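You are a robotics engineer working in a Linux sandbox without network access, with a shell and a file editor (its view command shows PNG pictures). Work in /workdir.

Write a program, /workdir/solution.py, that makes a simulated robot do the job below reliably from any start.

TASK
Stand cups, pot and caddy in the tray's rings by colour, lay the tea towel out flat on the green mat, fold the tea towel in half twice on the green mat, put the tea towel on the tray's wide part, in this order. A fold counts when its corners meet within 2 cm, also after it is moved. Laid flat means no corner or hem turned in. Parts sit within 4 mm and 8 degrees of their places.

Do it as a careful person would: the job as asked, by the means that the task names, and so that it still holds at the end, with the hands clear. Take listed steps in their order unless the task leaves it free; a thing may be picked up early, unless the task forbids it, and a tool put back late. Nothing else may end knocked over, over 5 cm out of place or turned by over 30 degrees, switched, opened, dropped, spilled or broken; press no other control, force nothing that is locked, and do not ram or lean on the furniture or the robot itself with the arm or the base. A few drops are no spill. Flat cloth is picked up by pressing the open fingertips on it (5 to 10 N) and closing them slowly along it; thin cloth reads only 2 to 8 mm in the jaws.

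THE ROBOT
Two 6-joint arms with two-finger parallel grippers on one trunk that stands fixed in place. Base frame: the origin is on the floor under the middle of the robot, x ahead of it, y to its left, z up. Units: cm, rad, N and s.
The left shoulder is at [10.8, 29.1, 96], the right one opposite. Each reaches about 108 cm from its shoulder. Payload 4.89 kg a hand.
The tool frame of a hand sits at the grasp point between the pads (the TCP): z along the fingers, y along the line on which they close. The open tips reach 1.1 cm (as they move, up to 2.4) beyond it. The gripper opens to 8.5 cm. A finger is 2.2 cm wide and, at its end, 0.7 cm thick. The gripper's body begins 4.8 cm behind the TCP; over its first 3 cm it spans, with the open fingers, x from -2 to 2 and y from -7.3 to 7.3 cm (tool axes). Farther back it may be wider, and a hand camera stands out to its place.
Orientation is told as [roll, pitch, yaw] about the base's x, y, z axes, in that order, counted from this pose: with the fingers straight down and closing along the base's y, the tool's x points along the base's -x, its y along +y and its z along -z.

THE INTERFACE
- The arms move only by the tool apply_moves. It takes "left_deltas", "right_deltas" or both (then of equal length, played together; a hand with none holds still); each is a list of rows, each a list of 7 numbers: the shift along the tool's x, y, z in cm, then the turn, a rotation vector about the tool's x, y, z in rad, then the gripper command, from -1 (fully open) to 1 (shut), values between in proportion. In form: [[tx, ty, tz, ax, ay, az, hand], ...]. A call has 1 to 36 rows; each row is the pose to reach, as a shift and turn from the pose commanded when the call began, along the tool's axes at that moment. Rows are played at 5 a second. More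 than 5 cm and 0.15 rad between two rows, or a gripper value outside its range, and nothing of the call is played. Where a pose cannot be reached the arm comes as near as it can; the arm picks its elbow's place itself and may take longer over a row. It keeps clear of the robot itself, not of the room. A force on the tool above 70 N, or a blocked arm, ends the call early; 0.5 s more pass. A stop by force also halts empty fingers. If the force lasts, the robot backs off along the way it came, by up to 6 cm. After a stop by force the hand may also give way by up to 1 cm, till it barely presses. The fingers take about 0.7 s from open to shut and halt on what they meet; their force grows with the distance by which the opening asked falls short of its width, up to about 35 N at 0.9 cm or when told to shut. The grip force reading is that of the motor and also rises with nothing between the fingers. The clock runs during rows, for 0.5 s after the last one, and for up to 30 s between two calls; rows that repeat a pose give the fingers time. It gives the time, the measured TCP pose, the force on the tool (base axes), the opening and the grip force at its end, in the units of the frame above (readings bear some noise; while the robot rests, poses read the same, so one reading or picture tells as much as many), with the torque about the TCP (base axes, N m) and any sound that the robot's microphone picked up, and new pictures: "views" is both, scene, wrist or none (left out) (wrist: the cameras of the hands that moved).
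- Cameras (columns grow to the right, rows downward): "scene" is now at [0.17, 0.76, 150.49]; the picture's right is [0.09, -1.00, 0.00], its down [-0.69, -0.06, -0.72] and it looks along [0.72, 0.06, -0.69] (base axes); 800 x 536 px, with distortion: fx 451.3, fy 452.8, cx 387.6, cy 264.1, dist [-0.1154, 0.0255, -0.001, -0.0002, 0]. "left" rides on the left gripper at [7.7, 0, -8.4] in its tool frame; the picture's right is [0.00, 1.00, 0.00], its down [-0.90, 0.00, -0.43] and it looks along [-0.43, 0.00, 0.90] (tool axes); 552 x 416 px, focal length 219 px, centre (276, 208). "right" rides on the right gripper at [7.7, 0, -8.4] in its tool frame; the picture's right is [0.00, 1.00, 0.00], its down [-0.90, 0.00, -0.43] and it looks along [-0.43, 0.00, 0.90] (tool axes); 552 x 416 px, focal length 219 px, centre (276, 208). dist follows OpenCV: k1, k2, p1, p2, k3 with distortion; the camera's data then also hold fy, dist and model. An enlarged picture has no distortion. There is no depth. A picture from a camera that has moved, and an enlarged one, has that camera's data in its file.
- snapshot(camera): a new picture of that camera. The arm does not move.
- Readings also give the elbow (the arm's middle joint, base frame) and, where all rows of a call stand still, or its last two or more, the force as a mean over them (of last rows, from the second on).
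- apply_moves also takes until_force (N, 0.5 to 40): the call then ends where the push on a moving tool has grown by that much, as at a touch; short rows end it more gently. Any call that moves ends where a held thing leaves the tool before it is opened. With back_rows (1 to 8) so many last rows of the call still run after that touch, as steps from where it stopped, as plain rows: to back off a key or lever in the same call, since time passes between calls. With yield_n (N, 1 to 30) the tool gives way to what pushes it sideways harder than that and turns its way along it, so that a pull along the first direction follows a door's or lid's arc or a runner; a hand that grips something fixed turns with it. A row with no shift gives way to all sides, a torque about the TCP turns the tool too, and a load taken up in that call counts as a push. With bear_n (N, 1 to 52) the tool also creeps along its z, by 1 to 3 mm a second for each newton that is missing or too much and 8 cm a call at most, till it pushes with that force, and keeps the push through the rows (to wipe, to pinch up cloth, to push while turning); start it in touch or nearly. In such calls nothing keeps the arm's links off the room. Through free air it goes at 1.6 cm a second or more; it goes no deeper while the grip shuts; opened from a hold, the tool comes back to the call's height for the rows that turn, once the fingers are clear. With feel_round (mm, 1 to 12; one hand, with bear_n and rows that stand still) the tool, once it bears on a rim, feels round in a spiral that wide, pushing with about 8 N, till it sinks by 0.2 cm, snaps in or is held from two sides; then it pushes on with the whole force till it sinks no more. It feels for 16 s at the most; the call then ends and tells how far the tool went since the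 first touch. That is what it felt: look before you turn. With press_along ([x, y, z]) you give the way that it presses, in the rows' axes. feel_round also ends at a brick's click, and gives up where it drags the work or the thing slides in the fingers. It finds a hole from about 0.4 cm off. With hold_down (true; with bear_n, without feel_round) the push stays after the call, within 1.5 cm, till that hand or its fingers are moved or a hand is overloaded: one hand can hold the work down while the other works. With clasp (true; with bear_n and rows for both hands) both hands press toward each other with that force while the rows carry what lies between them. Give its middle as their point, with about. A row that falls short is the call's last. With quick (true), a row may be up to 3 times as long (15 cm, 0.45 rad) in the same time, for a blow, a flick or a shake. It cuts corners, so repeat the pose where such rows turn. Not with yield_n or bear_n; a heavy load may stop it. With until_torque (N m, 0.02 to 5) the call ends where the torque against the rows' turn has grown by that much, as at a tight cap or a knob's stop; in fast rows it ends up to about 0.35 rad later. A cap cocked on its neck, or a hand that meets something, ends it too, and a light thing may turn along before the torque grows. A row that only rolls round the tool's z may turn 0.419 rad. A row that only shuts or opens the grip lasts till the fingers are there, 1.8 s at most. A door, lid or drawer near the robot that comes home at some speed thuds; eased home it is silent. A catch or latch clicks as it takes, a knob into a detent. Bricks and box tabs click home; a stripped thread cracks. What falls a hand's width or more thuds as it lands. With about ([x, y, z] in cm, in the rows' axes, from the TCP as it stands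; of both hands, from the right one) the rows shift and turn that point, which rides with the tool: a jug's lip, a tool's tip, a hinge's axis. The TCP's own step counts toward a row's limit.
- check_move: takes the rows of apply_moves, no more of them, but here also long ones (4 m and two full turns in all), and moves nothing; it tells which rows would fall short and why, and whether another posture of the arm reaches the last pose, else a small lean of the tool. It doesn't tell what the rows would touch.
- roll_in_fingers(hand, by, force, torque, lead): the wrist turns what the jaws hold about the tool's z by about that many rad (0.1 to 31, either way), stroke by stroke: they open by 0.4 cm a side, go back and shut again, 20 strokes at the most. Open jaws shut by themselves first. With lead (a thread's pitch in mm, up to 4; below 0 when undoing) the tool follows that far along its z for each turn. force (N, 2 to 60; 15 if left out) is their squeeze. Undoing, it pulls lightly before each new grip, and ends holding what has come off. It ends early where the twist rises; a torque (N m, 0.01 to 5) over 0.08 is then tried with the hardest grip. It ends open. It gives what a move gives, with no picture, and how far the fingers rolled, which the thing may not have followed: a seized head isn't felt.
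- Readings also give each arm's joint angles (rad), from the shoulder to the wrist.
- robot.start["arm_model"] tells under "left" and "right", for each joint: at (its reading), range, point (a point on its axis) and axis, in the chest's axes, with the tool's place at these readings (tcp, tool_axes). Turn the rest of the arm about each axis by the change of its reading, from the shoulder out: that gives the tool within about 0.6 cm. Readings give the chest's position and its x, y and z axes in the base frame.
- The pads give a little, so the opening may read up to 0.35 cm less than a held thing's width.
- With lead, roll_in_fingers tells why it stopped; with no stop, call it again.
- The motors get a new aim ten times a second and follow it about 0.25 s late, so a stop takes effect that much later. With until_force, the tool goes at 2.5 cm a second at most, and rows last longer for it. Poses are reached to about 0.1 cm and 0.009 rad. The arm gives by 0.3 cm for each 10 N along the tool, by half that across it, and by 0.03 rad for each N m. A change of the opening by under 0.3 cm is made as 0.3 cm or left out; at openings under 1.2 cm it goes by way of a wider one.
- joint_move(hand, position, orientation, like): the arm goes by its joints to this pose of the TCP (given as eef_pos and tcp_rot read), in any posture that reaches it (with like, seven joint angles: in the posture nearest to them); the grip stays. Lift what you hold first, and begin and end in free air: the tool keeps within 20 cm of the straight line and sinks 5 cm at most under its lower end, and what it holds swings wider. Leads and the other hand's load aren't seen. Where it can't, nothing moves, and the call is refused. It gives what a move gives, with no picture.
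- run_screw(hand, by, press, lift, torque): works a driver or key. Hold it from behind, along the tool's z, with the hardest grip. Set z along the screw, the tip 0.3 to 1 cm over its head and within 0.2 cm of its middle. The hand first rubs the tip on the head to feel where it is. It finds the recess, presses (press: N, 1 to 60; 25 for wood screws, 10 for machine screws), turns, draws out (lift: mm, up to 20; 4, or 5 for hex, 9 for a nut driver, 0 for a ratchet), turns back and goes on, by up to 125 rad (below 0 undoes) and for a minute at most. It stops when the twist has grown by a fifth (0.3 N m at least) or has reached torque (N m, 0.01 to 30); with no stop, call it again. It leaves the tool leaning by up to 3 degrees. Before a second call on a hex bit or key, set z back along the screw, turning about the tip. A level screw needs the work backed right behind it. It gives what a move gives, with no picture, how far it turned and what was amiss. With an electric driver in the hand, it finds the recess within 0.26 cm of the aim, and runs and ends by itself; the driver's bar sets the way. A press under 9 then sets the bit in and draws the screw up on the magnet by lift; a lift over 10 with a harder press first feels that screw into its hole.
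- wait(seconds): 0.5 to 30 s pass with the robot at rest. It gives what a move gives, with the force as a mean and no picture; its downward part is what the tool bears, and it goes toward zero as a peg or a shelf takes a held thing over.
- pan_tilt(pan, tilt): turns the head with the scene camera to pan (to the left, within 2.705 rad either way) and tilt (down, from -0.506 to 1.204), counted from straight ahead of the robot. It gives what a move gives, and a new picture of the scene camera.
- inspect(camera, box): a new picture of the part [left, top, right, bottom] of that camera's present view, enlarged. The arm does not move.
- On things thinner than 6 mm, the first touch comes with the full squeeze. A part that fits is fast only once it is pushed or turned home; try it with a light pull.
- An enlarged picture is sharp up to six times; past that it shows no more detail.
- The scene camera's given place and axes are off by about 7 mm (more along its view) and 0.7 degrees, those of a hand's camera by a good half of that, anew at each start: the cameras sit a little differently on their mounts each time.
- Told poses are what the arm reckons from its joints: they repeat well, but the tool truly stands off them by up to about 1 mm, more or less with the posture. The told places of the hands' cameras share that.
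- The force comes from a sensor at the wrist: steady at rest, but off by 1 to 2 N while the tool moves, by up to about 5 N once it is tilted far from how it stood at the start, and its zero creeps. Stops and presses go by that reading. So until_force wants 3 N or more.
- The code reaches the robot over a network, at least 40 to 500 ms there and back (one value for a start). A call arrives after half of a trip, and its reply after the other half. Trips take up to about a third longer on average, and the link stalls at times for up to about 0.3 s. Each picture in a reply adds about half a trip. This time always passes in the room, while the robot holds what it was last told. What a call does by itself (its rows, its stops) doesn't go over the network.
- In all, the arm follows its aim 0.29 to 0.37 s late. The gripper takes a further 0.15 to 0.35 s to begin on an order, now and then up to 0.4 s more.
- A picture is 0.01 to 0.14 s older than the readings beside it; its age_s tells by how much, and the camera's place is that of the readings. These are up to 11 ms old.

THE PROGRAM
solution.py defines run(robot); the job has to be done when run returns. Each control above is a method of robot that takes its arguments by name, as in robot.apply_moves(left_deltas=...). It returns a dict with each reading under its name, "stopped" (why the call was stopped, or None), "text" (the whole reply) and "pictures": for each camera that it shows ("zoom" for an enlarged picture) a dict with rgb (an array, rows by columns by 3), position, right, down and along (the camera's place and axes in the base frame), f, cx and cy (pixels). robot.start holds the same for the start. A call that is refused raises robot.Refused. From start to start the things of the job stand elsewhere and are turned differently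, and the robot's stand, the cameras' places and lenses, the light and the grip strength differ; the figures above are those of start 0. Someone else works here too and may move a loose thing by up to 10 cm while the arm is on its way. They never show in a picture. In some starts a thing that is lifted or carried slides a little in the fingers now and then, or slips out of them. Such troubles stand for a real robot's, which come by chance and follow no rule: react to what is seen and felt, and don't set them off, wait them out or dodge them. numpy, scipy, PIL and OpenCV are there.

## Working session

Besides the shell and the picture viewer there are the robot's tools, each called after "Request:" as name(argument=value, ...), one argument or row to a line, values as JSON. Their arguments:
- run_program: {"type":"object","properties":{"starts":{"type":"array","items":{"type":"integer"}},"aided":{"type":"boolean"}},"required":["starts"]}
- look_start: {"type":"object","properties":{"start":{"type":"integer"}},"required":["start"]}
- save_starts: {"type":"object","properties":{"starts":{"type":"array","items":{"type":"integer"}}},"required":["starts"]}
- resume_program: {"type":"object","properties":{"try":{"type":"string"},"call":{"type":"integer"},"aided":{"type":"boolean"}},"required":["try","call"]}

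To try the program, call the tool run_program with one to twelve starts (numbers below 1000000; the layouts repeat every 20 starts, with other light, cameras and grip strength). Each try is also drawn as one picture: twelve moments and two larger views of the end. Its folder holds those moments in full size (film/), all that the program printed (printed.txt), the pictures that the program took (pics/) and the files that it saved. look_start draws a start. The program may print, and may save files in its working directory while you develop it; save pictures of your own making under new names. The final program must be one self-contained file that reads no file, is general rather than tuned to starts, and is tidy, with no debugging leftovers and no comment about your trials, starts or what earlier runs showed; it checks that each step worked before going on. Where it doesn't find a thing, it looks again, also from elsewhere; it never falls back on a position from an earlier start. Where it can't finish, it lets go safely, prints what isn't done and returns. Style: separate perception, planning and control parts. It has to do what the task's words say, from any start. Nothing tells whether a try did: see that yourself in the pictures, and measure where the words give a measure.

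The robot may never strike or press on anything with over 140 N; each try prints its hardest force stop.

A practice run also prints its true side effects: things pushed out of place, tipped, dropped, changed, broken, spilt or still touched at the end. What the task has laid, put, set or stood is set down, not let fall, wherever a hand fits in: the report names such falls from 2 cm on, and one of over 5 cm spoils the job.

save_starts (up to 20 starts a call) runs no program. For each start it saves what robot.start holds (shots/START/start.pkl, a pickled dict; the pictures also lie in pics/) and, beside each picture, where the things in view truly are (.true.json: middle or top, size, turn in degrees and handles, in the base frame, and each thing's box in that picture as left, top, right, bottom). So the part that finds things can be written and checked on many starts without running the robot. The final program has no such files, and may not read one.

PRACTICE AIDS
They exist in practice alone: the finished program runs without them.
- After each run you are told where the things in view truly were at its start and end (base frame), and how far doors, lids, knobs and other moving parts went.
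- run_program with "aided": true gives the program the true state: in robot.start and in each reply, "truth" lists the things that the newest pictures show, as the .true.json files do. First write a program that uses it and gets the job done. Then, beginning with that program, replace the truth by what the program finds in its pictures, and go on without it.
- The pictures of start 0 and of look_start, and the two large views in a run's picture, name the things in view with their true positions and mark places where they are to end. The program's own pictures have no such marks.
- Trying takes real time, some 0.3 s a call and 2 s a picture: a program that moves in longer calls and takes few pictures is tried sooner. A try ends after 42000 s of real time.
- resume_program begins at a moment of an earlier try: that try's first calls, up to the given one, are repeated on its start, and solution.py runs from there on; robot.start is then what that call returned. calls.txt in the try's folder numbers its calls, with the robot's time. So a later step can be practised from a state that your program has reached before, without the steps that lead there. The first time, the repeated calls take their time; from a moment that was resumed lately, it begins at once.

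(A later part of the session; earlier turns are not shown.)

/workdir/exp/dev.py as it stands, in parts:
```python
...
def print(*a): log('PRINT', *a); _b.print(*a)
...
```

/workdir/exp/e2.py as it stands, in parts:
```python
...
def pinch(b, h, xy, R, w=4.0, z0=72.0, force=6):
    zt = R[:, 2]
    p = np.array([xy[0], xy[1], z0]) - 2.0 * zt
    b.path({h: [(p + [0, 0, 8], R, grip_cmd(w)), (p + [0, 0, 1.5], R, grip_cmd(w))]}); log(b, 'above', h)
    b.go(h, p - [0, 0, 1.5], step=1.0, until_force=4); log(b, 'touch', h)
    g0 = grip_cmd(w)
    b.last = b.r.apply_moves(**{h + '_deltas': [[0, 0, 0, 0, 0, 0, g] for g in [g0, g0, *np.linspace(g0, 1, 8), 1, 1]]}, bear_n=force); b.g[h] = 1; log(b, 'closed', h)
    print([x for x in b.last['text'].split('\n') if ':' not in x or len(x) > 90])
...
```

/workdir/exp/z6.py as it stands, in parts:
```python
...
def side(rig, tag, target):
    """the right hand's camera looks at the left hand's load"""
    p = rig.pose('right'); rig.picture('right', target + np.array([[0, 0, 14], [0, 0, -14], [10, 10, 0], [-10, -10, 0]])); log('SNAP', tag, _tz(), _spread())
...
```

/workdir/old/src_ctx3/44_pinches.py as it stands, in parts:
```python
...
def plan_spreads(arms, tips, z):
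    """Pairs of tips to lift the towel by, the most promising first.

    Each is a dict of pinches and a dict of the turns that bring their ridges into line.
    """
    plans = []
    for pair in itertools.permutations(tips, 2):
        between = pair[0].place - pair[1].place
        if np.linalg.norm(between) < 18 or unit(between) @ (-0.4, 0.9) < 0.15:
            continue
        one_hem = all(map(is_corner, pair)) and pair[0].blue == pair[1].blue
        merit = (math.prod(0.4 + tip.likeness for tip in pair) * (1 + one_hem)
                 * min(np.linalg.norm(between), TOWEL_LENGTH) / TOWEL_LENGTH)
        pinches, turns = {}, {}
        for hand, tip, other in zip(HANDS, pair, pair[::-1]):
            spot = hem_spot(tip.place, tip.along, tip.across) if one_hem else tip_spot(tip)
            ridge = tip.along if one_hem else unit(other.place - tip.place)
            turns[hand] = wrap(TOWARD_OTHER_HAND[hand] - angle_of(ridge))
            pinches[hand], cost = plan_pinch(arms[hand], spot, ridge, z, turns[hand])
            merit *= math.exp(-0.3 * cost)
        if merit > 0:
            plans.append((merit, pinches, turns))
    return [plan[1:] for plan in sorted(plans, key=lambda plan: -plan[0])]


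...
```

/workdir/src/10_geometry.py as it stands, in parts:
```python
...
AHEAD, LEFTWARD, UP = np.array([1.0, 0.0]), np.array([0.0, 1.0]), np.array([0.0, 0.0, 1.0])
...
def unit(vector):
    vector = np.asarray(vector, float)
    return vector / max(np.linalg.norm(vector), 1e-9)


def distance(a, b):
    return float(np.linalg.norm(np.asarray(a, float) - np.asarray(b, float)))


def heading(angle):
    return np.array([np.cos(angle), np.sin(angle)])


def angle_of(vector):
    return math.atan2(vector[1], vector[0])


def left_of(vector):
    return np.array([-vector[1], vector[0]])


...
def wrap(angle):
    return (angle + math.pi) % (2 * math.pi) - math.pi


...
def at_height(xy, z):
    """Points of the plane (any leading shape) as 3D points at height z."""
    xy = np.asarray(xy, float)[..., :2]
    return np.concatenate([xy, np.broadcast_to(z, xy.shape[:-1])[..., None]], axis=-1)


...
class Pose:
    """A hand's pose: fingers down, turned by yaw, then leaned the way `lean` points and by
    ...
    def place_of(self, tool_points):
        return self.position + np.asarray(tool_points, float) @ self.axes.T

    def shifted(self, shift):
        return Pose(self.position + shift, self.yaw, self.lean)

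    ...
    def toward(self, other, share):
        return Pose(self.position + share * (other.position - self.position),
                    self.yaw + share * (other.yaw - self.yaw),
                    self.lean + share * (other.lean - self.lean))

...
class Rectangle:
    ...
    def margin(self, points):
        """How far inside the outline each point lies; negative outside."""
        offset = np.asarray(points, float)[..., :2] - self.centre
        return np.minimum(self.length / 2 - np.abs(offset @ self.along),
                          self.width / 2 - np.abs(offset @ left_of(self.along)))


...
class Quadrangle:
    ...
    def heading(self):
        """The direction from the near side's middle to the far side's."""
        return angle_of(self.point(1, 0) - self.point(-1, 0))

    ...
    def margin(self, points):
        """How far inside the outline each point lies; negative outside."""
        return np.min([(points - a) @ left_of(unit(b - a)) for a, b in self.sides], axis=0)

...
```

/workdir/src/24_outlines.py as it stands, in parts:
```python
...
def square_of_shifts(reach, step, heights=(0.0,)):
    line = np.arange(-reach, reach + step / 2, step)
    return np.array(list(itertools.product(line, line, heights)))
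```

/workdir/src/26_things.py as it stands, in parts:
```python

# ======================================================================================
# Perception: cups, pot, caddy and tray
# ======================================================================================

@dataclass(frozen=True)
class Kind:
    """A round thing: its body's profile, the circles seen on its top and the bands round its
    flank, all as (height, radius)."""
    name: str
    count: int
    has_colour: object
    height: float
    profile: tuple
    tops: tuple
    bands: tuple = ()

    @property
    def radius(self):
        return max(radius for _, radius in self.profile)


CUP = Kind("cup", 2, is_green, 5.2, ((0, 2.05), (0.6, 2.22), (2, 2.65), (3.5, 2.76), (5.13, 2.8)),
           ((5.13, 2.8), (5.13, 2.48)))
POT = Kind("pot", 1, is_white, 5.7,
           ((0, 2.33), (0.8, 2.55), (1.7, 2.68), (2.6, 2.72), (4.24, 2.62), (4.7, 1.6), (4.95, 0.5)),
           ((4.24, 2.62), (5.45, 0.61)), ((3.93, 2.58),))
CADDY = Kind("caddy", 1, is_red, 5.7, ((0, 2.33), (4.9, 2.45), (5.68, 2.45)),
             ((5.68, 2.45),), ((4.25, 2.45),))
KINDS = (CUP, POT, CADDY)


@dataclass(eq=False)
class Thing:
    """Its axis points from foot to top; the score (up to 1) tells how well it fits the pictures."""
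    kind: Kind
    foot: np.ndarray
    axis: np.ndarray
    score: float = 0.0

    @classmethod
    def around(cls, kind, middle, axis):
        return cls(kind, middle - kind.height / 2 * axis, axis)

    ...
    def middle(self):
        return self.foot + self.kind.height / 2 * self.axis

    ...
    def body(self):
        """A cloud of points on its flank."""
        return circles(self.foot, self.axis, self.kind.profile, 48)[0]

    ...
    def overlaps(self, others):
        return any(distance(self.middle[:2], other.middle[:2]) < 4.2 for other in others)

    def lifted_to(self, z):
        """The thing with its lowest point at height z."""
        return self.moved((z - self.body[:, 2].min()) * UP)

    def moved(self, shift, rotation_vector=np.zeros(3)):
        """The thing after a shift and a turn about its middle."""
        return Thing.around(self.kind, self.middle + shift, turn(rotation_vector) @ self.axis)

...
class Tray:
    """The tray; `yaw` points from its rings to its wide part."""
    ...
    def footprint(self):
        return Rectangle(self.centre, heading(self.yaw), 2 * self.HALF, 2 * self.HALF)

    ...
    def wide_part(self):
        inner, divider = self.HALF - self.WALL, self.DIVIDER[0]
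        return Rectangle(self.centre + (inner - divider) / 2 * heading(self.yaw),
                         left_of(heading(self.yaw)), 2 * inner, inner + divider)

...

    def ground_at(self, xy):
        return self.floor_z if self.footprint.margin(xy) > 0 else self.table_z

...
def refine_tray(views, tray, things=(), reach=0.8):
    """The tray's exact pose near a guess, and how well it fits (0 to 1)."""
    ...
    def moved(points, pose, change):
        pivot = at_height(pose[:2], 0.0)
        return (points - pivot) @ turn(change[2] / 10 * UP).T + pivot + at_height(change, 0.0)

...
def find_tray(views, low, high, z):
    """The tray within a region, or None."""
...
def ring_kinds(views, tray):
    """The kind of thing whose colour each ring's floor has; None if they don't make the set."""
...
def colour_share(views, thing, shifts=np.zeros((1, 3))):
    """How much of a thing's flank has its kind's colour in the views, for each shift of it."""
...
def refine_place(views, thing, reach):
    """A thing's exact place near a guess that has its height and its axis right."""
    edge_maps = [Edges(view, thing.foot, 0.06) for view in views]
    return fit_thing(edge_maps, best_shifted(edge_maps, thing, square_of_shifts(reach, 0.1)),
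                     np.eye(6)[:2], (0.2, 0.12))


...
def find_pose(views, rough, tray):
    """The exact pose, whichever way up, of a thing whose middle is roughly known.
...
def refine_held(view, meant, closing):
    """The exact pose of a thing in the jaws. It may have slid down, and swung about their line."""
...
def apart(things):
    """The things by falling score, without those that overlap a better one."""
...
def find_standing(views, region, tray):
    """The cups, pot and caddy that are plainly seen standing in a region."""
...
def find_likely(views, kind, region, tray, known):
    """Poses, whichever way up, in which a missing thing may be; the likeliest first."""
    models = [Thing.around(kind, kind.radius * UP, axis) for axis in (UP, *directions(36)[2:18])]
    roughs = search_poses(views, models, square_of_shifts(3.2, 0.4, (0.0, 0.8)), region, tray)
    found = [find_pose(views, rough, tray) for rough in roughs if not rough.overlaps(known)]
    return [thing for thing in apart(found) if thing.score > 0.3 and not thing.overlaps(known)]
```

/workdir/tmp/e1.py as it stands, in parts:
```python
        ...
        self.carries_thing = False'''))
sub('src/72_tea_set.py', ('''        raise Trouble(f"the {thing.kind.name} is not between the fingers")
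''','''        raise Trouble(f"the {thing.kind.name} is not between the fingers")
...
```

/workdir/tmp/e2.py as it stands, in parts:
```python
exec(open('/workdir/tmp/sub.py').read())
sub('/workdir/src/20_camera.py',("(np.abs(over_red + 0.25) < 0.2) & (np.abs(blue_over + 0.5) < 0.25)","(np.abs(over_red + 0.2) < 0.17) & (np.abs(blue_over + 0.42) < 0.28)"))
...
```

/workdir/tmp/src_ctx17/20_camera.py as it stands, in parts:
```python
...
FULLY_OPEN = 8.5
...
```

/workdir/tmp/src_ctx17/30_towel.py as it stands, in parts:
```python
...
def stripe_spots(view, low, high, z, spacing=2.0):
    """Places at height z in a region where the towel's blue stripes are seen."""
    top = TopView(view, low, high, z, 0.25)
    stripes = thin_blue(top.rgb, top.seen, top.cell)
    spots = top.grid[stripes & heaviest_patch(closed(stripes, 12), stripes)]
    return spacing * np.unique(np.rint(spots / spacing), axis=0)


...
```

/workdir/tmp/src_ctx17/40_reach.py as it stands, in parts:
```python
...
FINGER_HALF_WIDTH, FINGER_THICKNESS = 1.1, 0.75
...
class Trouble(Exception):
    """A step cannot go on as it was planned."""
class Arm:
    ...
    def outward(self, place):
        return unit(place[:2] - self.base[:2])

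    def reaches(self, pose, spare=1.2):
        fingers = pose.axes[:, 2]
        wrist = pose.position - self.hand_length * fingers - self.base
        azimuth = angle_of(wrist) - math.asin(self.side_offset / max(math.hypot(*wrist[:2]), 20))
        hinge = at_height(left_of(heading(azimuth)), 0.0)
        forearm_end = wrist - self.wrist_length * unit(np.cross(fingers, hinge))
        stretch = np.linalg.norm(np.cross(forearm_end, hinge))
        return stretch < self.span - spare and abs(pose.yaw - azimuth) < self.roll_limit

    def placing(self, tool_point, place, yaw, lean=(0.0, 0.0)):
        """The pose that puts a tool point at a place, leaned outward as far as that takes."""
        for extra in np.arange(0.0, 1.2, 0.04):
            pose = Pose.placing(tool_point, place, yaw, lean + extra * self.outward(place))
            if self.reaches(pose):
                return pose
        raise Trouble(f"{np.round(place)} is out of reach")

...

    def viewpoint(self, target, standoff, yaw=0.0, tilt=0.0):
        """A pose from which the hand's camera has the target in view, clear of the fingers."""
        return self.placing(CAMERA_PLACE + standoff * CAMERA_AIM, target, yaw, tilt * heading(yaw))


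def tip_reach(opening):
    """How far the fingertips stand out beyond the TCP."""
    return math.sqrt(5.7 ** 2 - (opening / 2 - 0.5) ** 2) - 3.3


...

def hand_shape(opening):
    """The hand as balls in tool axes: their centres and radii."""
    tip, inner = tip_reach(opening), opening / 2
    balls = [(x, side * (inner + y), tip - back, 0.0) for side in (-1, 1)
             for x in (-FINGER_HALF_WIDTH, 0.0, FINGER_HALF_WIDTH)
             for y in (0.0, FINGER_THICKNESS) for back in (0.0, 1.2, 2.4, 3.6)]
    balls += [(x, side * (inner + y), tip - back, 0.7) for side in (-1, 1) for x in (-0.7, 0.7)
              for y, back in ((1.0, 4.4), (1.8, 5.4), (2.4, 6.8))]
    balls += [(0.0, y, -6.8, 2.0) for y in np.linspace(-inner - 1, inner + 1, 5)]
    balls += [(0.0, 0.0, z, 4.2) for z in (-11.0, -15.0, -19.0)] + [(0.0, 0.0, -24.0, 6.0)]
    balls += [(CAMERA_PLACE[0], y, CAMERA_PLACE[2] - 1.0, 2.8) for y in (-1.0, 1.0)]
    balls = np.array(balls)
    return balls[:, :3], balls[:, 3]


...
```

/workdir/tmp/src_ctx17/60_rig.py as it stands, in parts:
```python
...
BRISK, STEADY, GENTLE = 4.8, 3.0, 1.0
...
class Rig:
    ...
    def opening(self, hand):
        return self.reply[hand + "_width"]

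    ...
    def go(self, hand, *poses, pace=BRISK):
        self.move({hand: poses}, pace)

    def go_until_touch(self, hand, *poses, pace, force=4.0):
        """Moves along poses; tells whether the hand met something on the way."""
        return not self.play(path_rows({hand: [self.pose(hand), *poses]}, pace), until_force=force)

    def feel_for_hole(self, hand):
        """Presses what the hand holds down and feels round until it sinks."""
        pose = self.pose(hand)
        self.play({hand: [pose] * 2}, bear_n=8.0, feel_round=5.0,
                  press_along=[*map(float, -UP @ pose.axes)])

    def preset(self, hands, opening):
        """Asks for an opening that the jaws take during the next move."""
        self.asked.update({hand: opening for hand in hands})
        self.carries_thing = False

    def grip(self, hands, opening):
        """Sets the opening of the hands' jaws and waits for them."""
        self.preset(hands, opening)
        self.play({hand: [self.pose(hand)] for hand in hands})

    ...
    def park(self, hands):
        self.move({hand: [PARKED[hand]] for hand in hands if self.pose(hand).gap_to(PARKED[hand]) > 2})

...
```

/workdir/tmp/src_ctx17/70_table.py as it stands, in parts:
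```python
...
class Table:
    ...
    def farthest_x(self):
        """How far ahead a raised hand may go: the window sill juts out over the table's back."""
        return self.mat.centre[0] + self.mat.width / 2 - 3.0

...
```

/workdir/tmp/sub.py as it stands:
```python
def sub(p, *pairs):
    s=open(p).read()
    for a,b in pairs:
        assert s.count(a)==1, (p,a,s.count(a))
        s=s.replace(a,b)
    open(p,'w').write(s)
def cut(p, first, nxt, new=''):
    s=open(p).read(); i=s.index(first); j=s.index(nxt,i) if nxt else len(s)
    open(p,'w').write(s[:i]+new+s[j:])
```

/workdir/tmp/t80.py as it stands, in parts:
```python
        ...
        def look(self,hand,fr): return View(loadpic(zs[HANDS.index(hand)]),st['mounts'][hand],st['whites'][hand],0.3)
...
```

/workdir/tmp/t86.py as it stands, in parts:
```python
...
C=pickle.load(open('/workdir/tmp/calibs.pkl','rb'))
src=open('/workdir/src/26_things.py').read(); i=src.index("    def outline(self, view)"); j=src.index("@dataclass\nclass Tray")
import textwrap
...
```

```bash
cd /workdir; python3 - <<'E'
exec(open('tmp/sub.py').read())
p='src/40_reach.py'
cut(p,"    def reaches(self","    def placing(self",'''    def wrist_at(self, pose):
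        """Where the forearm meets the wrist, and the azimuth at which the arm reaches out."""
        fingers = pose.axes[:, 2]
        wrist = pose.position - self.hand_length * fingers
        offset = wrist - self.base
        azimuth = angle_of(offset) - math.asin(self.side_offset / max(math.hypot(*offset[:2]), 20))
        return wrist - self.wrist_length * unit(np.cross(fingers, hinge_at(azimuth))), azimuth

    def reaches(self, pose, spare=1.2):
        forearm_end, azimuth = self.wrist_at(pose)
        stretch = np.linalg.norm(np.cross(forearm_end - self.base, hinge_at(azimuth)))
        return stretch < self.span - spare and abs(pose.yaw - azimuth) < self.roll_limit

    def shape_at(self, pose, opening):
        """The hand and the wrist as balls: their centres and radii."""
        (centres, radii), (forearm_end, azimuth) = hand_shape(opening), self.wrist_at(pose)
        housing = forearm_end - np.outer((0.0, self.side_offset), hinge_at(azimuth))
        return np.vstack([pose.place_of(centres), housing]), np.r_[radii, 6.0, 6.0]

''')
sub(p,("def tip_reach(opening):",'''def hinge_at(azimuth):
    """The direction of the shoulder's and the elbow's axes."""
    return at_height(left_of(heading(azimuth)), 0.0)


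def tip_reach(opening):'''),("def hand_shape(opening):","@functools.lru_cache\ndef hand_shape(opening):"))
open('src/42_grasps.py','w').write('''

# ======================================================================================
# Planning: how to carry a round thing
# ======================================================================================

PAD_POINT = np.array([0.0, 0.0, 0.9])
CARRY_HEIGHT = 7.2
PICK_GAP, RELEASE_GAP, SQUEEZE = 1.6, 0.6, 0.7


@dataclass
class Grasp:
    """How a thing sits in the jaws: its middle in tool axes, and the angle about the closing line
    by which the fingers lean from its axis."""
    middle: np.ndarray
    lean: float

    @classmethod
    def planned(cls, kind, lean, shallow):
        """Pads at about half height, with the fingertips well above the thing's foot."""
        sine, cosine = math.sin(lean), math.cos(lean)
        above_middle = 1.95 + cosine + FINGER_HALF_WIDTH * abs(sine) - kind.height / 2
        return cls(PAD_POINT + shallow * UP + above_middle * np.array([sine, 0.0, cosine]), lean)

    @classmethod
    def seen(cls, thing, pose):
        x, _, z = -thing.axis @ pose.axes
        return cls((thing.middle - pose.position) @ pose.axes, math.atan2(x, z))

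    def held(self, kind, pose):
        """The thing that a hand at this pose holds."""
        return Thing.around(kind, pose.place_of(self.middle),
                            -pose.axes @ (math.sin(self.lean), 0.0, math.cos(self.lean)))

    def pose(self, thing, yaw):
        """The pose of a hand that holds the thing."""
        swing = math.atan2(-thing.axis[:2] @ heading(yaw), thing.axis[2])
        return Pose.placing(self.middle, thing.middle, yaw, wrap(self.lean + swing) * heading(yaw))


@dataclass
class Carry:
    """A thing's way to a goal: the grasp, and the hand's yaw at either end."""
    cost: float
    thing: Thing
    goal: Thing
    grasp: Grasp
    pick_yaw: float
    goal_yaw: float


class Obstacles:
    """The tray, the things and the heaped towel, and the window sill beyond farthest_x."""

    def __init__(self, tray, things, towel_spots, farthest_x):
        self.tray, self.farthest_x = tray, farthest_x
        self.posts = np.array([[*(thing.middle + step * thing.axis)[:2], thing.kind.radius,
                                thing.body[:, 2].max() + 0.2]
                               for thing in things for step in (-1.6, 1.6)]).reshape(-1, 4)
        self.soft_posts = np.array([[*spot, 1.5, tray.table_z + 5.0]
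                                    for spot in towel_spots]).reshape(-1, 4)

    @staticmethod
    def room(aside, above):
        return np.hypot(np.maximum(aside, 0), np.maximum(above, 0)) + np.minimum(
            np.maximum(aside, above), 0)

    def room_to_posts(self, posts, centres, radii):
        aside = np.linalg.norm(centres[:, None, :2] - posts[:, :2], axis=2) - posts[:, 2]
        room = self.room(aside, centres[:, 2:] - posts[:, 3]) - np.reshape(radii, (-1, 1))
        return room.min(initial=math.inf)

    def room_round(self, spots, radius, posts=None):
        """How near something of that radius at any of the spots comes to a thing, seen from above."""
        return self.room_to_posts(self.posts if posts is None else posts,
                                  at_height(np.atleast_2d(spots), 0.0), radius)

    def leave_room_for(self, pinch):
        """Whether a hand that pinches cloth is clear of the things and of the tray's walls."""
        centres, radii = hand_shape(pinch.opening)
        return (self.tray.room_to_walls(pinch.spot) > pinch.opening / 2 + 1.3
                and self.room_to_posts(self.posts, pinch.pose.place_of(centres), radii) > 0.5)

    def crowding(self, centres, radii):
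        """A cost for how near some balls come to anything; infinite where they would touch."""
        heights = centres[:, 2] - self.tray.table_z
        to_walls = self.room(self.tray.room_to_walls(centres), heights - Tray.HEIGHT)
        to_ground = heights - Tray.FLOOR * (self.tray.footprint.margin(centres) > 0)
        to_sill = self.room(self.farthest_x - centres[:, 0], 15.0 - heights)
        to_flats = (np.min([to_walls, to_ground, to_sill], axis=0) - radii).min()
        to_things = self.room_to_posts(self.posts, centres, radii)
        if min(to_things, to_flats) < 0.25:
            return math.inf
        return (0.5 / min(to_things, 1.8) + 0.1 / min(to_flats, 0.6)
                + 0.15 * max(0.0, -self.room_to_posts(self.soft_posts, centres, radii)))


def yaw_costs(arm, grasp, thing, gap, obstacles):
    """The yaws at which a hand can have that grasp on a thing and lift it, each with its cost."""
    rise = thing.lifted_to(obstacles.tray.table_z + CARRY_HEIGHT).foot - thing.foot
    for yaw in angle_of(thing.axis) + np.arange(-44, 45) * math.pi / 20:
        askew = abs(thing.axis[:2] @ left_of(heading(yaw)))
        if askew < 0.25 and abs(yaw) < 3.3:
            pose = grasp.pose(thing, yaw)
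            lean = np.linalg.norm(pose.lean)
            if lean < 1.15 and arm.reaches(pose.shifted(rise), 1.5) and arm.reaches(pose, 1.5):
                cost = obstacles.crowding(*arm.shape_at(pose, 2 * thing.kind.radius + gap))
                if cost < math.inf:
                    yield yaw, cost + 0.6 * lean ** 2 + 0.04 * abs(yaw) + 3.0 * askew


def plan_carry(arm, thing, goal, obstacles):
    """The cheapest way to bring a thing to a goal, or None."""
    def least_cost(lean, shallow):
        return 0.5 * shallow + 0.6 * sum((abs(lean) - end.tilt) ** 2 for end in (thing, goal))

    plans = []
    if obstacles.room_round(goal.middle, thing.kind.radius) > 0.0:
        for lean, shallow in sorted(itertools.product(np.arange(-2.6, 2.61, 0.1), (0.0, 0.6)),
                                    key=lambda pair: least_cost(*pair)):
            if least_cost(lean, shallow) < (cheapest(plans).cost if plans else 2.5):
                grasp = Grasp.planned(thing.kind, lean, shallow)
                ends = itertools.product(yaw_costs(arm, grasp, thing, PICK_GAP, obstacles),
                                         yaw_costs(arm, grasp, goal, RELEASE_GAP, obstacles))
                plans = [cheapest(plans + [Carry(0.5 * shallow + a + b + 0.06 * abs(first - last), thing,
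                                                 goal, grasp, first, last) for (first, a), (last, b) in ends])]
                plans = [plan for plan in plans if plan]
    return cheapest(plans)


def cheapest(plans):
    return min(filter(None, plans), key=lambda plan: plan.cost, default=None)


def carrying_path(carry, obstacles):
    """The hand's poses from over a thing's place to over its goal, round the other things."""
    def cost(via):
        spots = np.vstack([np.linspace(first, via, 16), np.linspace(via, last, 16)])
        overlap = max(0.0, 0.5 - obstacles.room_round(spots, carry.thing.kind.radius))
        return distance(first, via) + distance(via, last) + 12.0 * overlap

    z = obstacles.tray.table_z + CARRY_HEIGHT
    start, end = (carry.grasp.pose(thing.lifted_to(z), yaw)
                  for thing, yaw in ((carry.thing, carry.pick_yaw), (carry.goal, carry.goal_yaw)))
    first, last = carry.thing.middle[:2], carry.goal.middle[:2]
    vias = [(first + last) / 2 + shift[:2] for shift in square_of_shifts(18.0, 3.0)]
    via = min(vias, key=cost)
    share = distance(first, via) / max(distance(first, via) + distance(via, last), 1.0)
    return [start.toward(end, share).shifted(at_height(via - first - share * (last - first), 0.0)), end]


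def close_viewpoints(arm, thing, obstacles):
    """Up to three poses that show a thing from close by, each from another side."""
    poses = []
    for yaw in (-1.2, 0.0, 1.2):
        options = (arm.viewpoint(thing.middle, 24.0, yaw, 0.1, lean * AHEAD) for lean in (0.0, 0.3, 0.6))
        poses += itertools.islice((pose for pose in options
                                   if obstacles.crowding(*arm.shape_at(pose, FULLY_OPEN)) < math.inf), 1)
    return poses


def ring_order(arm, tray):
    """The rings along their row from the far end on, so that the hand needn't reach over any."""
    far_first = distance(tray.seat(0), arm.base) > distance(tray.seat(3), arm.base)
    return (0, 1, 2, 3) if far_first else (3, 2, 1, 0)
''')
sub('src/42_grasps.py',("""    plans = []
    if obstacles.room_round(goal.middle, thing.kind.radius) > 0.0:
        for lean, shallow in sorted(itertools.product(np.arange(-2.6, 2.61, 0.1), (0.0, 0.6)),
                                    key=lambda pair: least_cost(*pair)):
            if least_cost(lean, shallow) < (cheapest(plans).cost if plans else 2.5):
                grasp = Grasp.planned(thing.kind, lean, shallow)
                ends = itertools.product(yaw_costs(arm, grasp, thing, PICK_GAP, obstacles),
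                                         yaw_costs(arm, grasp, goal, RELEASE_GAP, obstacles))
                plans = [cheapest(plans + [Carry(0.5 * shallow + a + b + 0.06 * abs(first - last), thing,
                                                 goal, grasp, first, last) for (first, a), (last, b) in ends])]
                plans = [plan for plan in plans if plan]
    return cheapest(plans)
""","""    if obstacles.room_round(goal.middle, thing.kind.radius) < 0.0:
        return None
    best = None
    for lean, shallow in sorted(itertools.product(np.arange(-2.6, 2.61, 0.1), (0.0, 0.6)),
                                key=lambda pair: least_cost(*pair)):
        if least_cost(lean, shallow) > (best.cost - 0.9 if best else 2.5):
            break
        grasp = Grasp.planned(thing.kind, lean, shallow)
        ends = itertools.product(yaw_costs(arm, grasp, thing, PICK_GAP, obstacles),
                                 yaw_costs(arm, grasp, goal, RELEASE_GAP, obstacles))
        best = cheapest([best] + [
            Carry(0.5 * shallow + a + b + 0.06 * abs(first - last), thing, goal, grasp, first, last)
            for (first, a), (last, b) in ends])
    return best
"""))
sub('src/40_reach.py',("""    def viewpoint(self, target, standoff, yaw=0.0, tilt=0.0):""","""    def viewpoint(self, target, standoff, yaw=0.0, tilt=0.0, lean=(0.0, 0.0)):"""),
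("target, yaw, tilt * heading(yaw))","target, yaw, tilt * heading(yaw) + lean)"))
sub('src/26_things.py',("    def ground_at(self, xy):","""    def room_to_walls(self, points):
        \"\"\"How far points are from the walls and the row of rings, seen from above.\"\"\"
        return np.maximum(-self.footprint.margin(points), self.wide_part.margin(points))

    def ground_at(self, xy):"""))
open('src/72_tea_set.py','w').write('''

# ======================================================================================
# The job: cups, pot and caddy into their rings
# ======================================================================================

@dataclass
class TeaSet:
    """The tray, the kind that each ring is meant for, and the things that were found."""
    table: Table
    tray: Tray
    kinds: list
    things: list
    towel_spots: np.ndarray

    def seated(self, ring):
        return next((thing for thing in self.things if thing.kind is self.kinds[ring] and thing.tilt < 0.1
                     and distance(thing.foot[:2], self.tray.seat(ring)[:2]) < 0.45), None)

    def lacks(self, kind):
        return sum(thing.kind is kind for thing in self.things) < kind.count

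    def others(self, thing):
        return [other for other in self.things if other is not thing]

    def obstacles_for(self, thing):
        return Obstacles(self.tray, self.others(thing), self.towel_spots, self.table.farthest_x)

    @property
    def loose(self):
        seated = [self.seated(ring) for ring in range(4)]
        return [thing for thing in self.things if thing not in seated]


def view_table(rig, middle, corners, variant):
    """Views of a part of the table from the head and from two places of the left hand."""
    swing = 0.35 * (0, 1, -1)[variant % 3]
    rig.park(["left"])
    views = [rig.look("scene", corners)]
    for aside, yaw in ((8.0, swing - 0.5), (-8.0, swing + 0.5)):
        rig.go("left", rig.arms["left"].viewpoint(middle + (0, aside, 0), 38.0, yaw, 0.15))
        views.append(rig.look("left"))
    return views


def view_tray_side(rig, table, variant):
    corners = table.mat.centre + list(itertools.product((-28.0, 30.0), (15.0, 69.0)))
    return view_table(rig, at_height(table.mat.centre + (0.0, 39.0), table.z), at_height(corners, table.z), variant)


def seek_missing(rig, tea_set, views, region):
    """Looks from close by at the places in a region where missing things may stand or lie."""
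    def looked_at(guess):
        close_views = []
        for pose in close_viewpoints(rig.arms["left"], guess, tea_set.obstacles_for(None)):
            rig.go("left", pose)
            close_views.append(rig.look("left"))
        return find_pose(views + close_views, guess, tea_set.tray)

    for kind in filter(tea_set.lacks, KINDS):
        found = []
        for guess in find_likely(views, kind, region, tea_set.tray, tea_set.things):
            found = apart(found + [looked_at(guess)])
            if len(found) == kind.count and found[-1].score > 0.58:
                break
        for thing in found:
            if tea_set.lacks(kind) and thing.score > 0.46 and not thing.overlaps(tea_set.things):
                tea_set.things.append(thing)


def survey_tea_set(rig, table, variant, known=None):
    """Finds the tray and the things. Rings that things hide keep the kinds known before."""
    views = view_tray_side(rig, table, variant)
    tray, fit = refine_tray(views, known.tray, known.things) if known else (None, 0.0)
    tray = tray if fit > 0.5 else find_tray(views, *table.tray_side, table.z)
    kinds = tray and (known.kinds if known else ring_kinds(views, tray))
    if not kinds:
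        raise Trouble("the tray and its rings were not found")
    tea_set = TeaSet(table, tray, kinds, find_standing(views, table.tray_side, tray),
                     stripe_spots(views[0], *table.tray_side, table.z + 2.0))
    seek_missing(rig, tea_set, views, table.tray_side)
    if variant % 3 == 2 and any(map(tea_set.lacks, KINDS)):
        views = view_table(rig, at_height(table.mat.centre, table.z), at_height(table.mat.corners(4.0), table.z), 0)
        seek_missing(rig, tea_set, views, table.other_side)
    return tea_set


def holds_thing(rig, kind):
    return rig.asked["left"] + 0.15 < rig.opening("left") < 2 * kind.radius + 0.2


def pick_up(rig, table, carry):
    """Looks at the thing from close by, grips it and lifts it to the carrying height."""
    def raised(height):
        return carry.grasp.pose(thing.moved(height * UP), carry.pick_yaw)

    thing, name, width = carry.thing, carry.thing.kind.name, 2 * carry.thing.kind.radius
    rise = thing.lifted_to(table.z + CARRY_HEIGHT).foot[2] - thing.foot[2]
    rig.preset(["left"], width + PICK_GAP)
    rig.go("left", raised(rise + 3.0), raised(rise))
    view = rig.look("left")
    seen = refine_place([view], thing, 1.0)
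    if seen.score < 0.25 or colour_share([view], seen)[0] < 0.15:
        raise Trouble(f"the {name} is no longer where it was")
    thing.foot = seen.foot
    if rig.go_until_touch("left", raised(min(rise, 5.0)), raised(0.0), pace=0.5, force=6.0):
        raise Trouble(f"the fingers met something above the {name}")
    rig.grip(["left"], width - SQUEEZE)
    if not holds_thing(rig, thing.kind):
        raise Trouble(f"the {name} is not between the fingers")
    rig.carries_thing = True
    rig.go("left", raised(rise), pace=2.0)


def sight_ring(rig, tea_set, carry):
    """Notes from the hand's camera how the thing sits in the jaws and where the tray stands."""
    view, pose = rig.look("left"), rig.pose("left")
    held = refine_held(view, carry.grasp.held(carry.thing.kind, pose), pose.axes[:, 1])
    if held.score > 0.45:
        carry.grasp = Grasp.seen(held, pose)
    tray, fit = refine_tray([view], tea_set.tray, tea_set.others(carry.thing) + [held], reach=0.6)
    if fit < 0.35:
        raise Trouble("the tray is no longer where it was")
    tea_set.tray = tray


def lower_into_ring(rig, tea_set, carry, ring):
    """Steers the held thing over its ring by sight and lowers it till it stands on the floor."""
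    def over_seat(height):
        return carry.grasp.pose(Thing(kind, tea_set.tray.seat(ring) + height * UP, UP), carry.goal_yaw)

    def on_floor():
        return carry.grasp.held(kind, rig.pose("left")).foot[2] < tea_set.tray.floor_z + 0.35

    kind, arm = carry.thing.kind, rig.arms["left"]
    sight_ring(rig, tea_set, carry)
    if not arm.reaches(over_seat(0.0), 0.5) or tea_set.obstacles_for(carry.thing).touch(
            *arm.shape_at(over_seat(0.3), 2 * kind.radius)):
        raise Trouble(f"the {kind.name} has shifted in the fingers")
    for _ in range(2):
        rig.go("left", over_seat(1.9), pace=1.5)
        sight_ring(rig, tea_set, carry)
        rig.go_until_touch("left", over_seat(1.3), over_seat(-0.7), pace=0.2)
        if not on_floor():
            rig.feel_for_hole("left")
        if on_floor() and holds_thing(rig, kind):
            return
    raise Trouble(f"the {kind.name} does not go into its ring")


def let_go_of(rig, kind):
    rig.grip(["left"], 2 * kind.radius + RELEASE_GAP)
    rig.go("left", rig.pose("left").shifted((CARRY_HEIGHT - Tray.FLOOR) * UP), pace=2.0)


def set_down(rig, tea_set, carry):
    """Brings the held thing to its goal, lowers it till it touches and lets it go."""
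    rig.go("left", *carrying_path(carry, tea_set.obstacles_for(carry.thing)), pace=STEADY)
    rig.go_until_touch("left", carry.grasp.pose(carry.goal.moved(-0.5 * UP), carry.goal_yaw), pace=0.4)
    let_go_of(rig, carry.thing.kind)


def fill_ring(rig, tea_set, ring):
    """Brings the handiest loose thing of the ring's kind into the ring; tells whether it could."""
    goal = Thing(tea_set.kinds[ring], tea_set.tray.seat(ring), UP)
    carry = cheapest(plan_carry(rig.arms["left"], thing, goal, tea_set.obstacles_for(thing))
                     for thing in tea_set.loose if thing.kind is goal.kind)
    if carry is None:
        return False
    pick_up(rig, tea_set.table, carry)
    try:
        rig.go("left", *carrying_path(carry, tea_set.obstacles_for(carry.thing)), pace=STEADY)
        lower_into_ring(rig, tea_set, carry, ring)
    except Trouble:
        if holds_thing(rig, goal.kind):
            put_back(rig, tea_set, carry)
        raise
    let_go_of(rig, goal.kind)
    carry.thing.foot, carry.thing.axis = tea_set.tray.seat(ring), UP
    return True


def put_back(rig, tea_set, carry):
    kind, z = carry.thing.kind, tea_set.table.z + CARRY_HEIGHT
    rig.rise(["left"], carry.grasp.pose(carry.goal.lifted_to(z), carry.goal_yaw).position[2])
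    origin = Thing(kind, carry.thing.foot, carry.thing.axis)
    carry.thing.foot, carry.thing.axis = carry.goal.foot, UP
    set_down(rig, tea_set, Carry(0.0, carry.thing, origin, carry.grasp, carry.goal_yaw, carry.pick_yaw))


def put_aside(rig, tea_set, ring):
    """Takes a thing that has tipped over or blocks a ring to a free spot on the mat. If the hand
    can't stand it up there, it lays it so that it can the next time."""
    table, arm, seat = tea_set.table, rig.arms["left"], tea_set.tray.seat(ring)
    spots = [(table.near_x + ahead, table.left_y - inside) for ahead in (10, 18, 26) for inside in (6, 12)]
    for thing in sorted(tea_set.loose, key=lambda thing: distance(thing.middle, seat) - 8.0 * thing.tilt):
        if thing.tilt < 0.1 and thing.kind is not tea_set.kinds[ring] and distance(thing.middle, seat) > 12:
            continue
        obstacles = tea_set.obstacles_for(thing)
        spot = max(spots, key=lambda spot: min(10.0, obstacles.room_round(spot, 0.0),
                                               obstacles.room_round(spot, 0.0, obstacles.soft_posts)))
        for axis in (UP, at_height(-arm.outward(spot), 0.0)):
            goal = Thing.around(thing.kind, at_height(spot, 0.0), axis).lifted_to(table.z)
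            carry = plan_carry(arm, thing, goal, obstacles)
            if carry:
                pick_up(rig, table, carry)
                return set_down(rig, tea_set, carry)
    raise Trouble(f"no {tea_set.kinds[ring].name} was found within reach")


def seat_tea_set(rig, table, tea_set=None):
    """Fills the rings until a fresh look shows each thing in its own; returns that look."""
    for attempt in range(16):
        try:
            tea_set = survey_tea_set(rig, table, attempt, tea_set)
            empty = [ring for ring in ring_order(rig.arms["left"], tea_set.tray)
                     if not tea_set.seated(ring)]
            if not empty:
                return tea_set
            for ring in empty:
                if not fill_ring(rig, tea_set, ring):
                    put_aside(rig, tea_set, ring)
                    break
        except Trouble as trouble:
            print(f"Looking again: {trouble}.")
            rig.grip(["left"], min(max(rig.opening("left"), 2 * CUP.radius) + RELEASE_GAP, FULLY_OPEN))
        rig.rise(["left"], table.z + 22)
        rig.preset(["left"], FULLY_OPEN)
    raise Trouble("not all of the cups, pot and caddy could be stood in their rings")
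''')
E
grep -n "outward" src/*.py | head -20
```

```text
src/22_mat.py:45:    """Points along the mat's four sides, with their outward normals and side numbers."""
src/24_outlines.py:98:    outward = np.stack([np.cos(angles), np.sin(angles)], axis=1) @ square_to(axis)
src/24_outlines.py:99:    points = [foot + height * axis + radius * outward for height, radius in rounds]
src/24_outlines.py:100:    return np.reshape(points, (-1, 3)), np.tile(np.cross(axis, outward), (len(rounds), 1))
src/30_towel.py:26:def stripes_end(spots, outward):
src/30_towel.py:28:    near_end = spots[spots @ outward > (spots @ outward).max() - 5.0]
src/30_towel.py:31:    way = np.linalg.eigh(gaps.T @ gaps + 0.1 * len(gaps) * np.outer(outward, outward))[1][:, 1]
src/30_towel.py:32:    way = way * np.sign(way @ outward)
src/40_reach.py:39:    def outward(self, place):
src/40_reach.py:62:        """The pose that puts a tool point at a place, leaned outward as far as that takes."""
src/40_reach.py:64:            pose = Pose.placing(tool_point, place, yaw, lean + extra * self.outward(place))
src/40_reach.py:70:        """The pose itself or, if it is a little too far, leaned outward about the fingertips."""
src/44_pinches.py:132:    end, outward = stripes_end(spots, SIDE[hand] * np.sign(heap.along[1]) * heap.along)
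src/44_pinches.py:133:    places = [end - inset * outward for inset in (2.6, 4.0)]
src/44_pinches.py:138:        pinch, _ = plan_pinch(arms[hand], spot, -outward, z, opening, TRAIL[hand])
src/47_tow.py:62:                                      slant * left_of(heading(frame[2])) @ arm.outward(frame),
src/72_tea_set.py:202:        for axis in (UP, at_height(-arm.outward(spot), 0.0)):
src/76_folds.py:57:    ahead, outward = axes @ (TowelView(view, patch, table.z + 0.15, is_green).outline - expected).T
src/76_folds.py:58:    hem, side = ahead[outward < -1.2], outward[ahead > -4.0]
```

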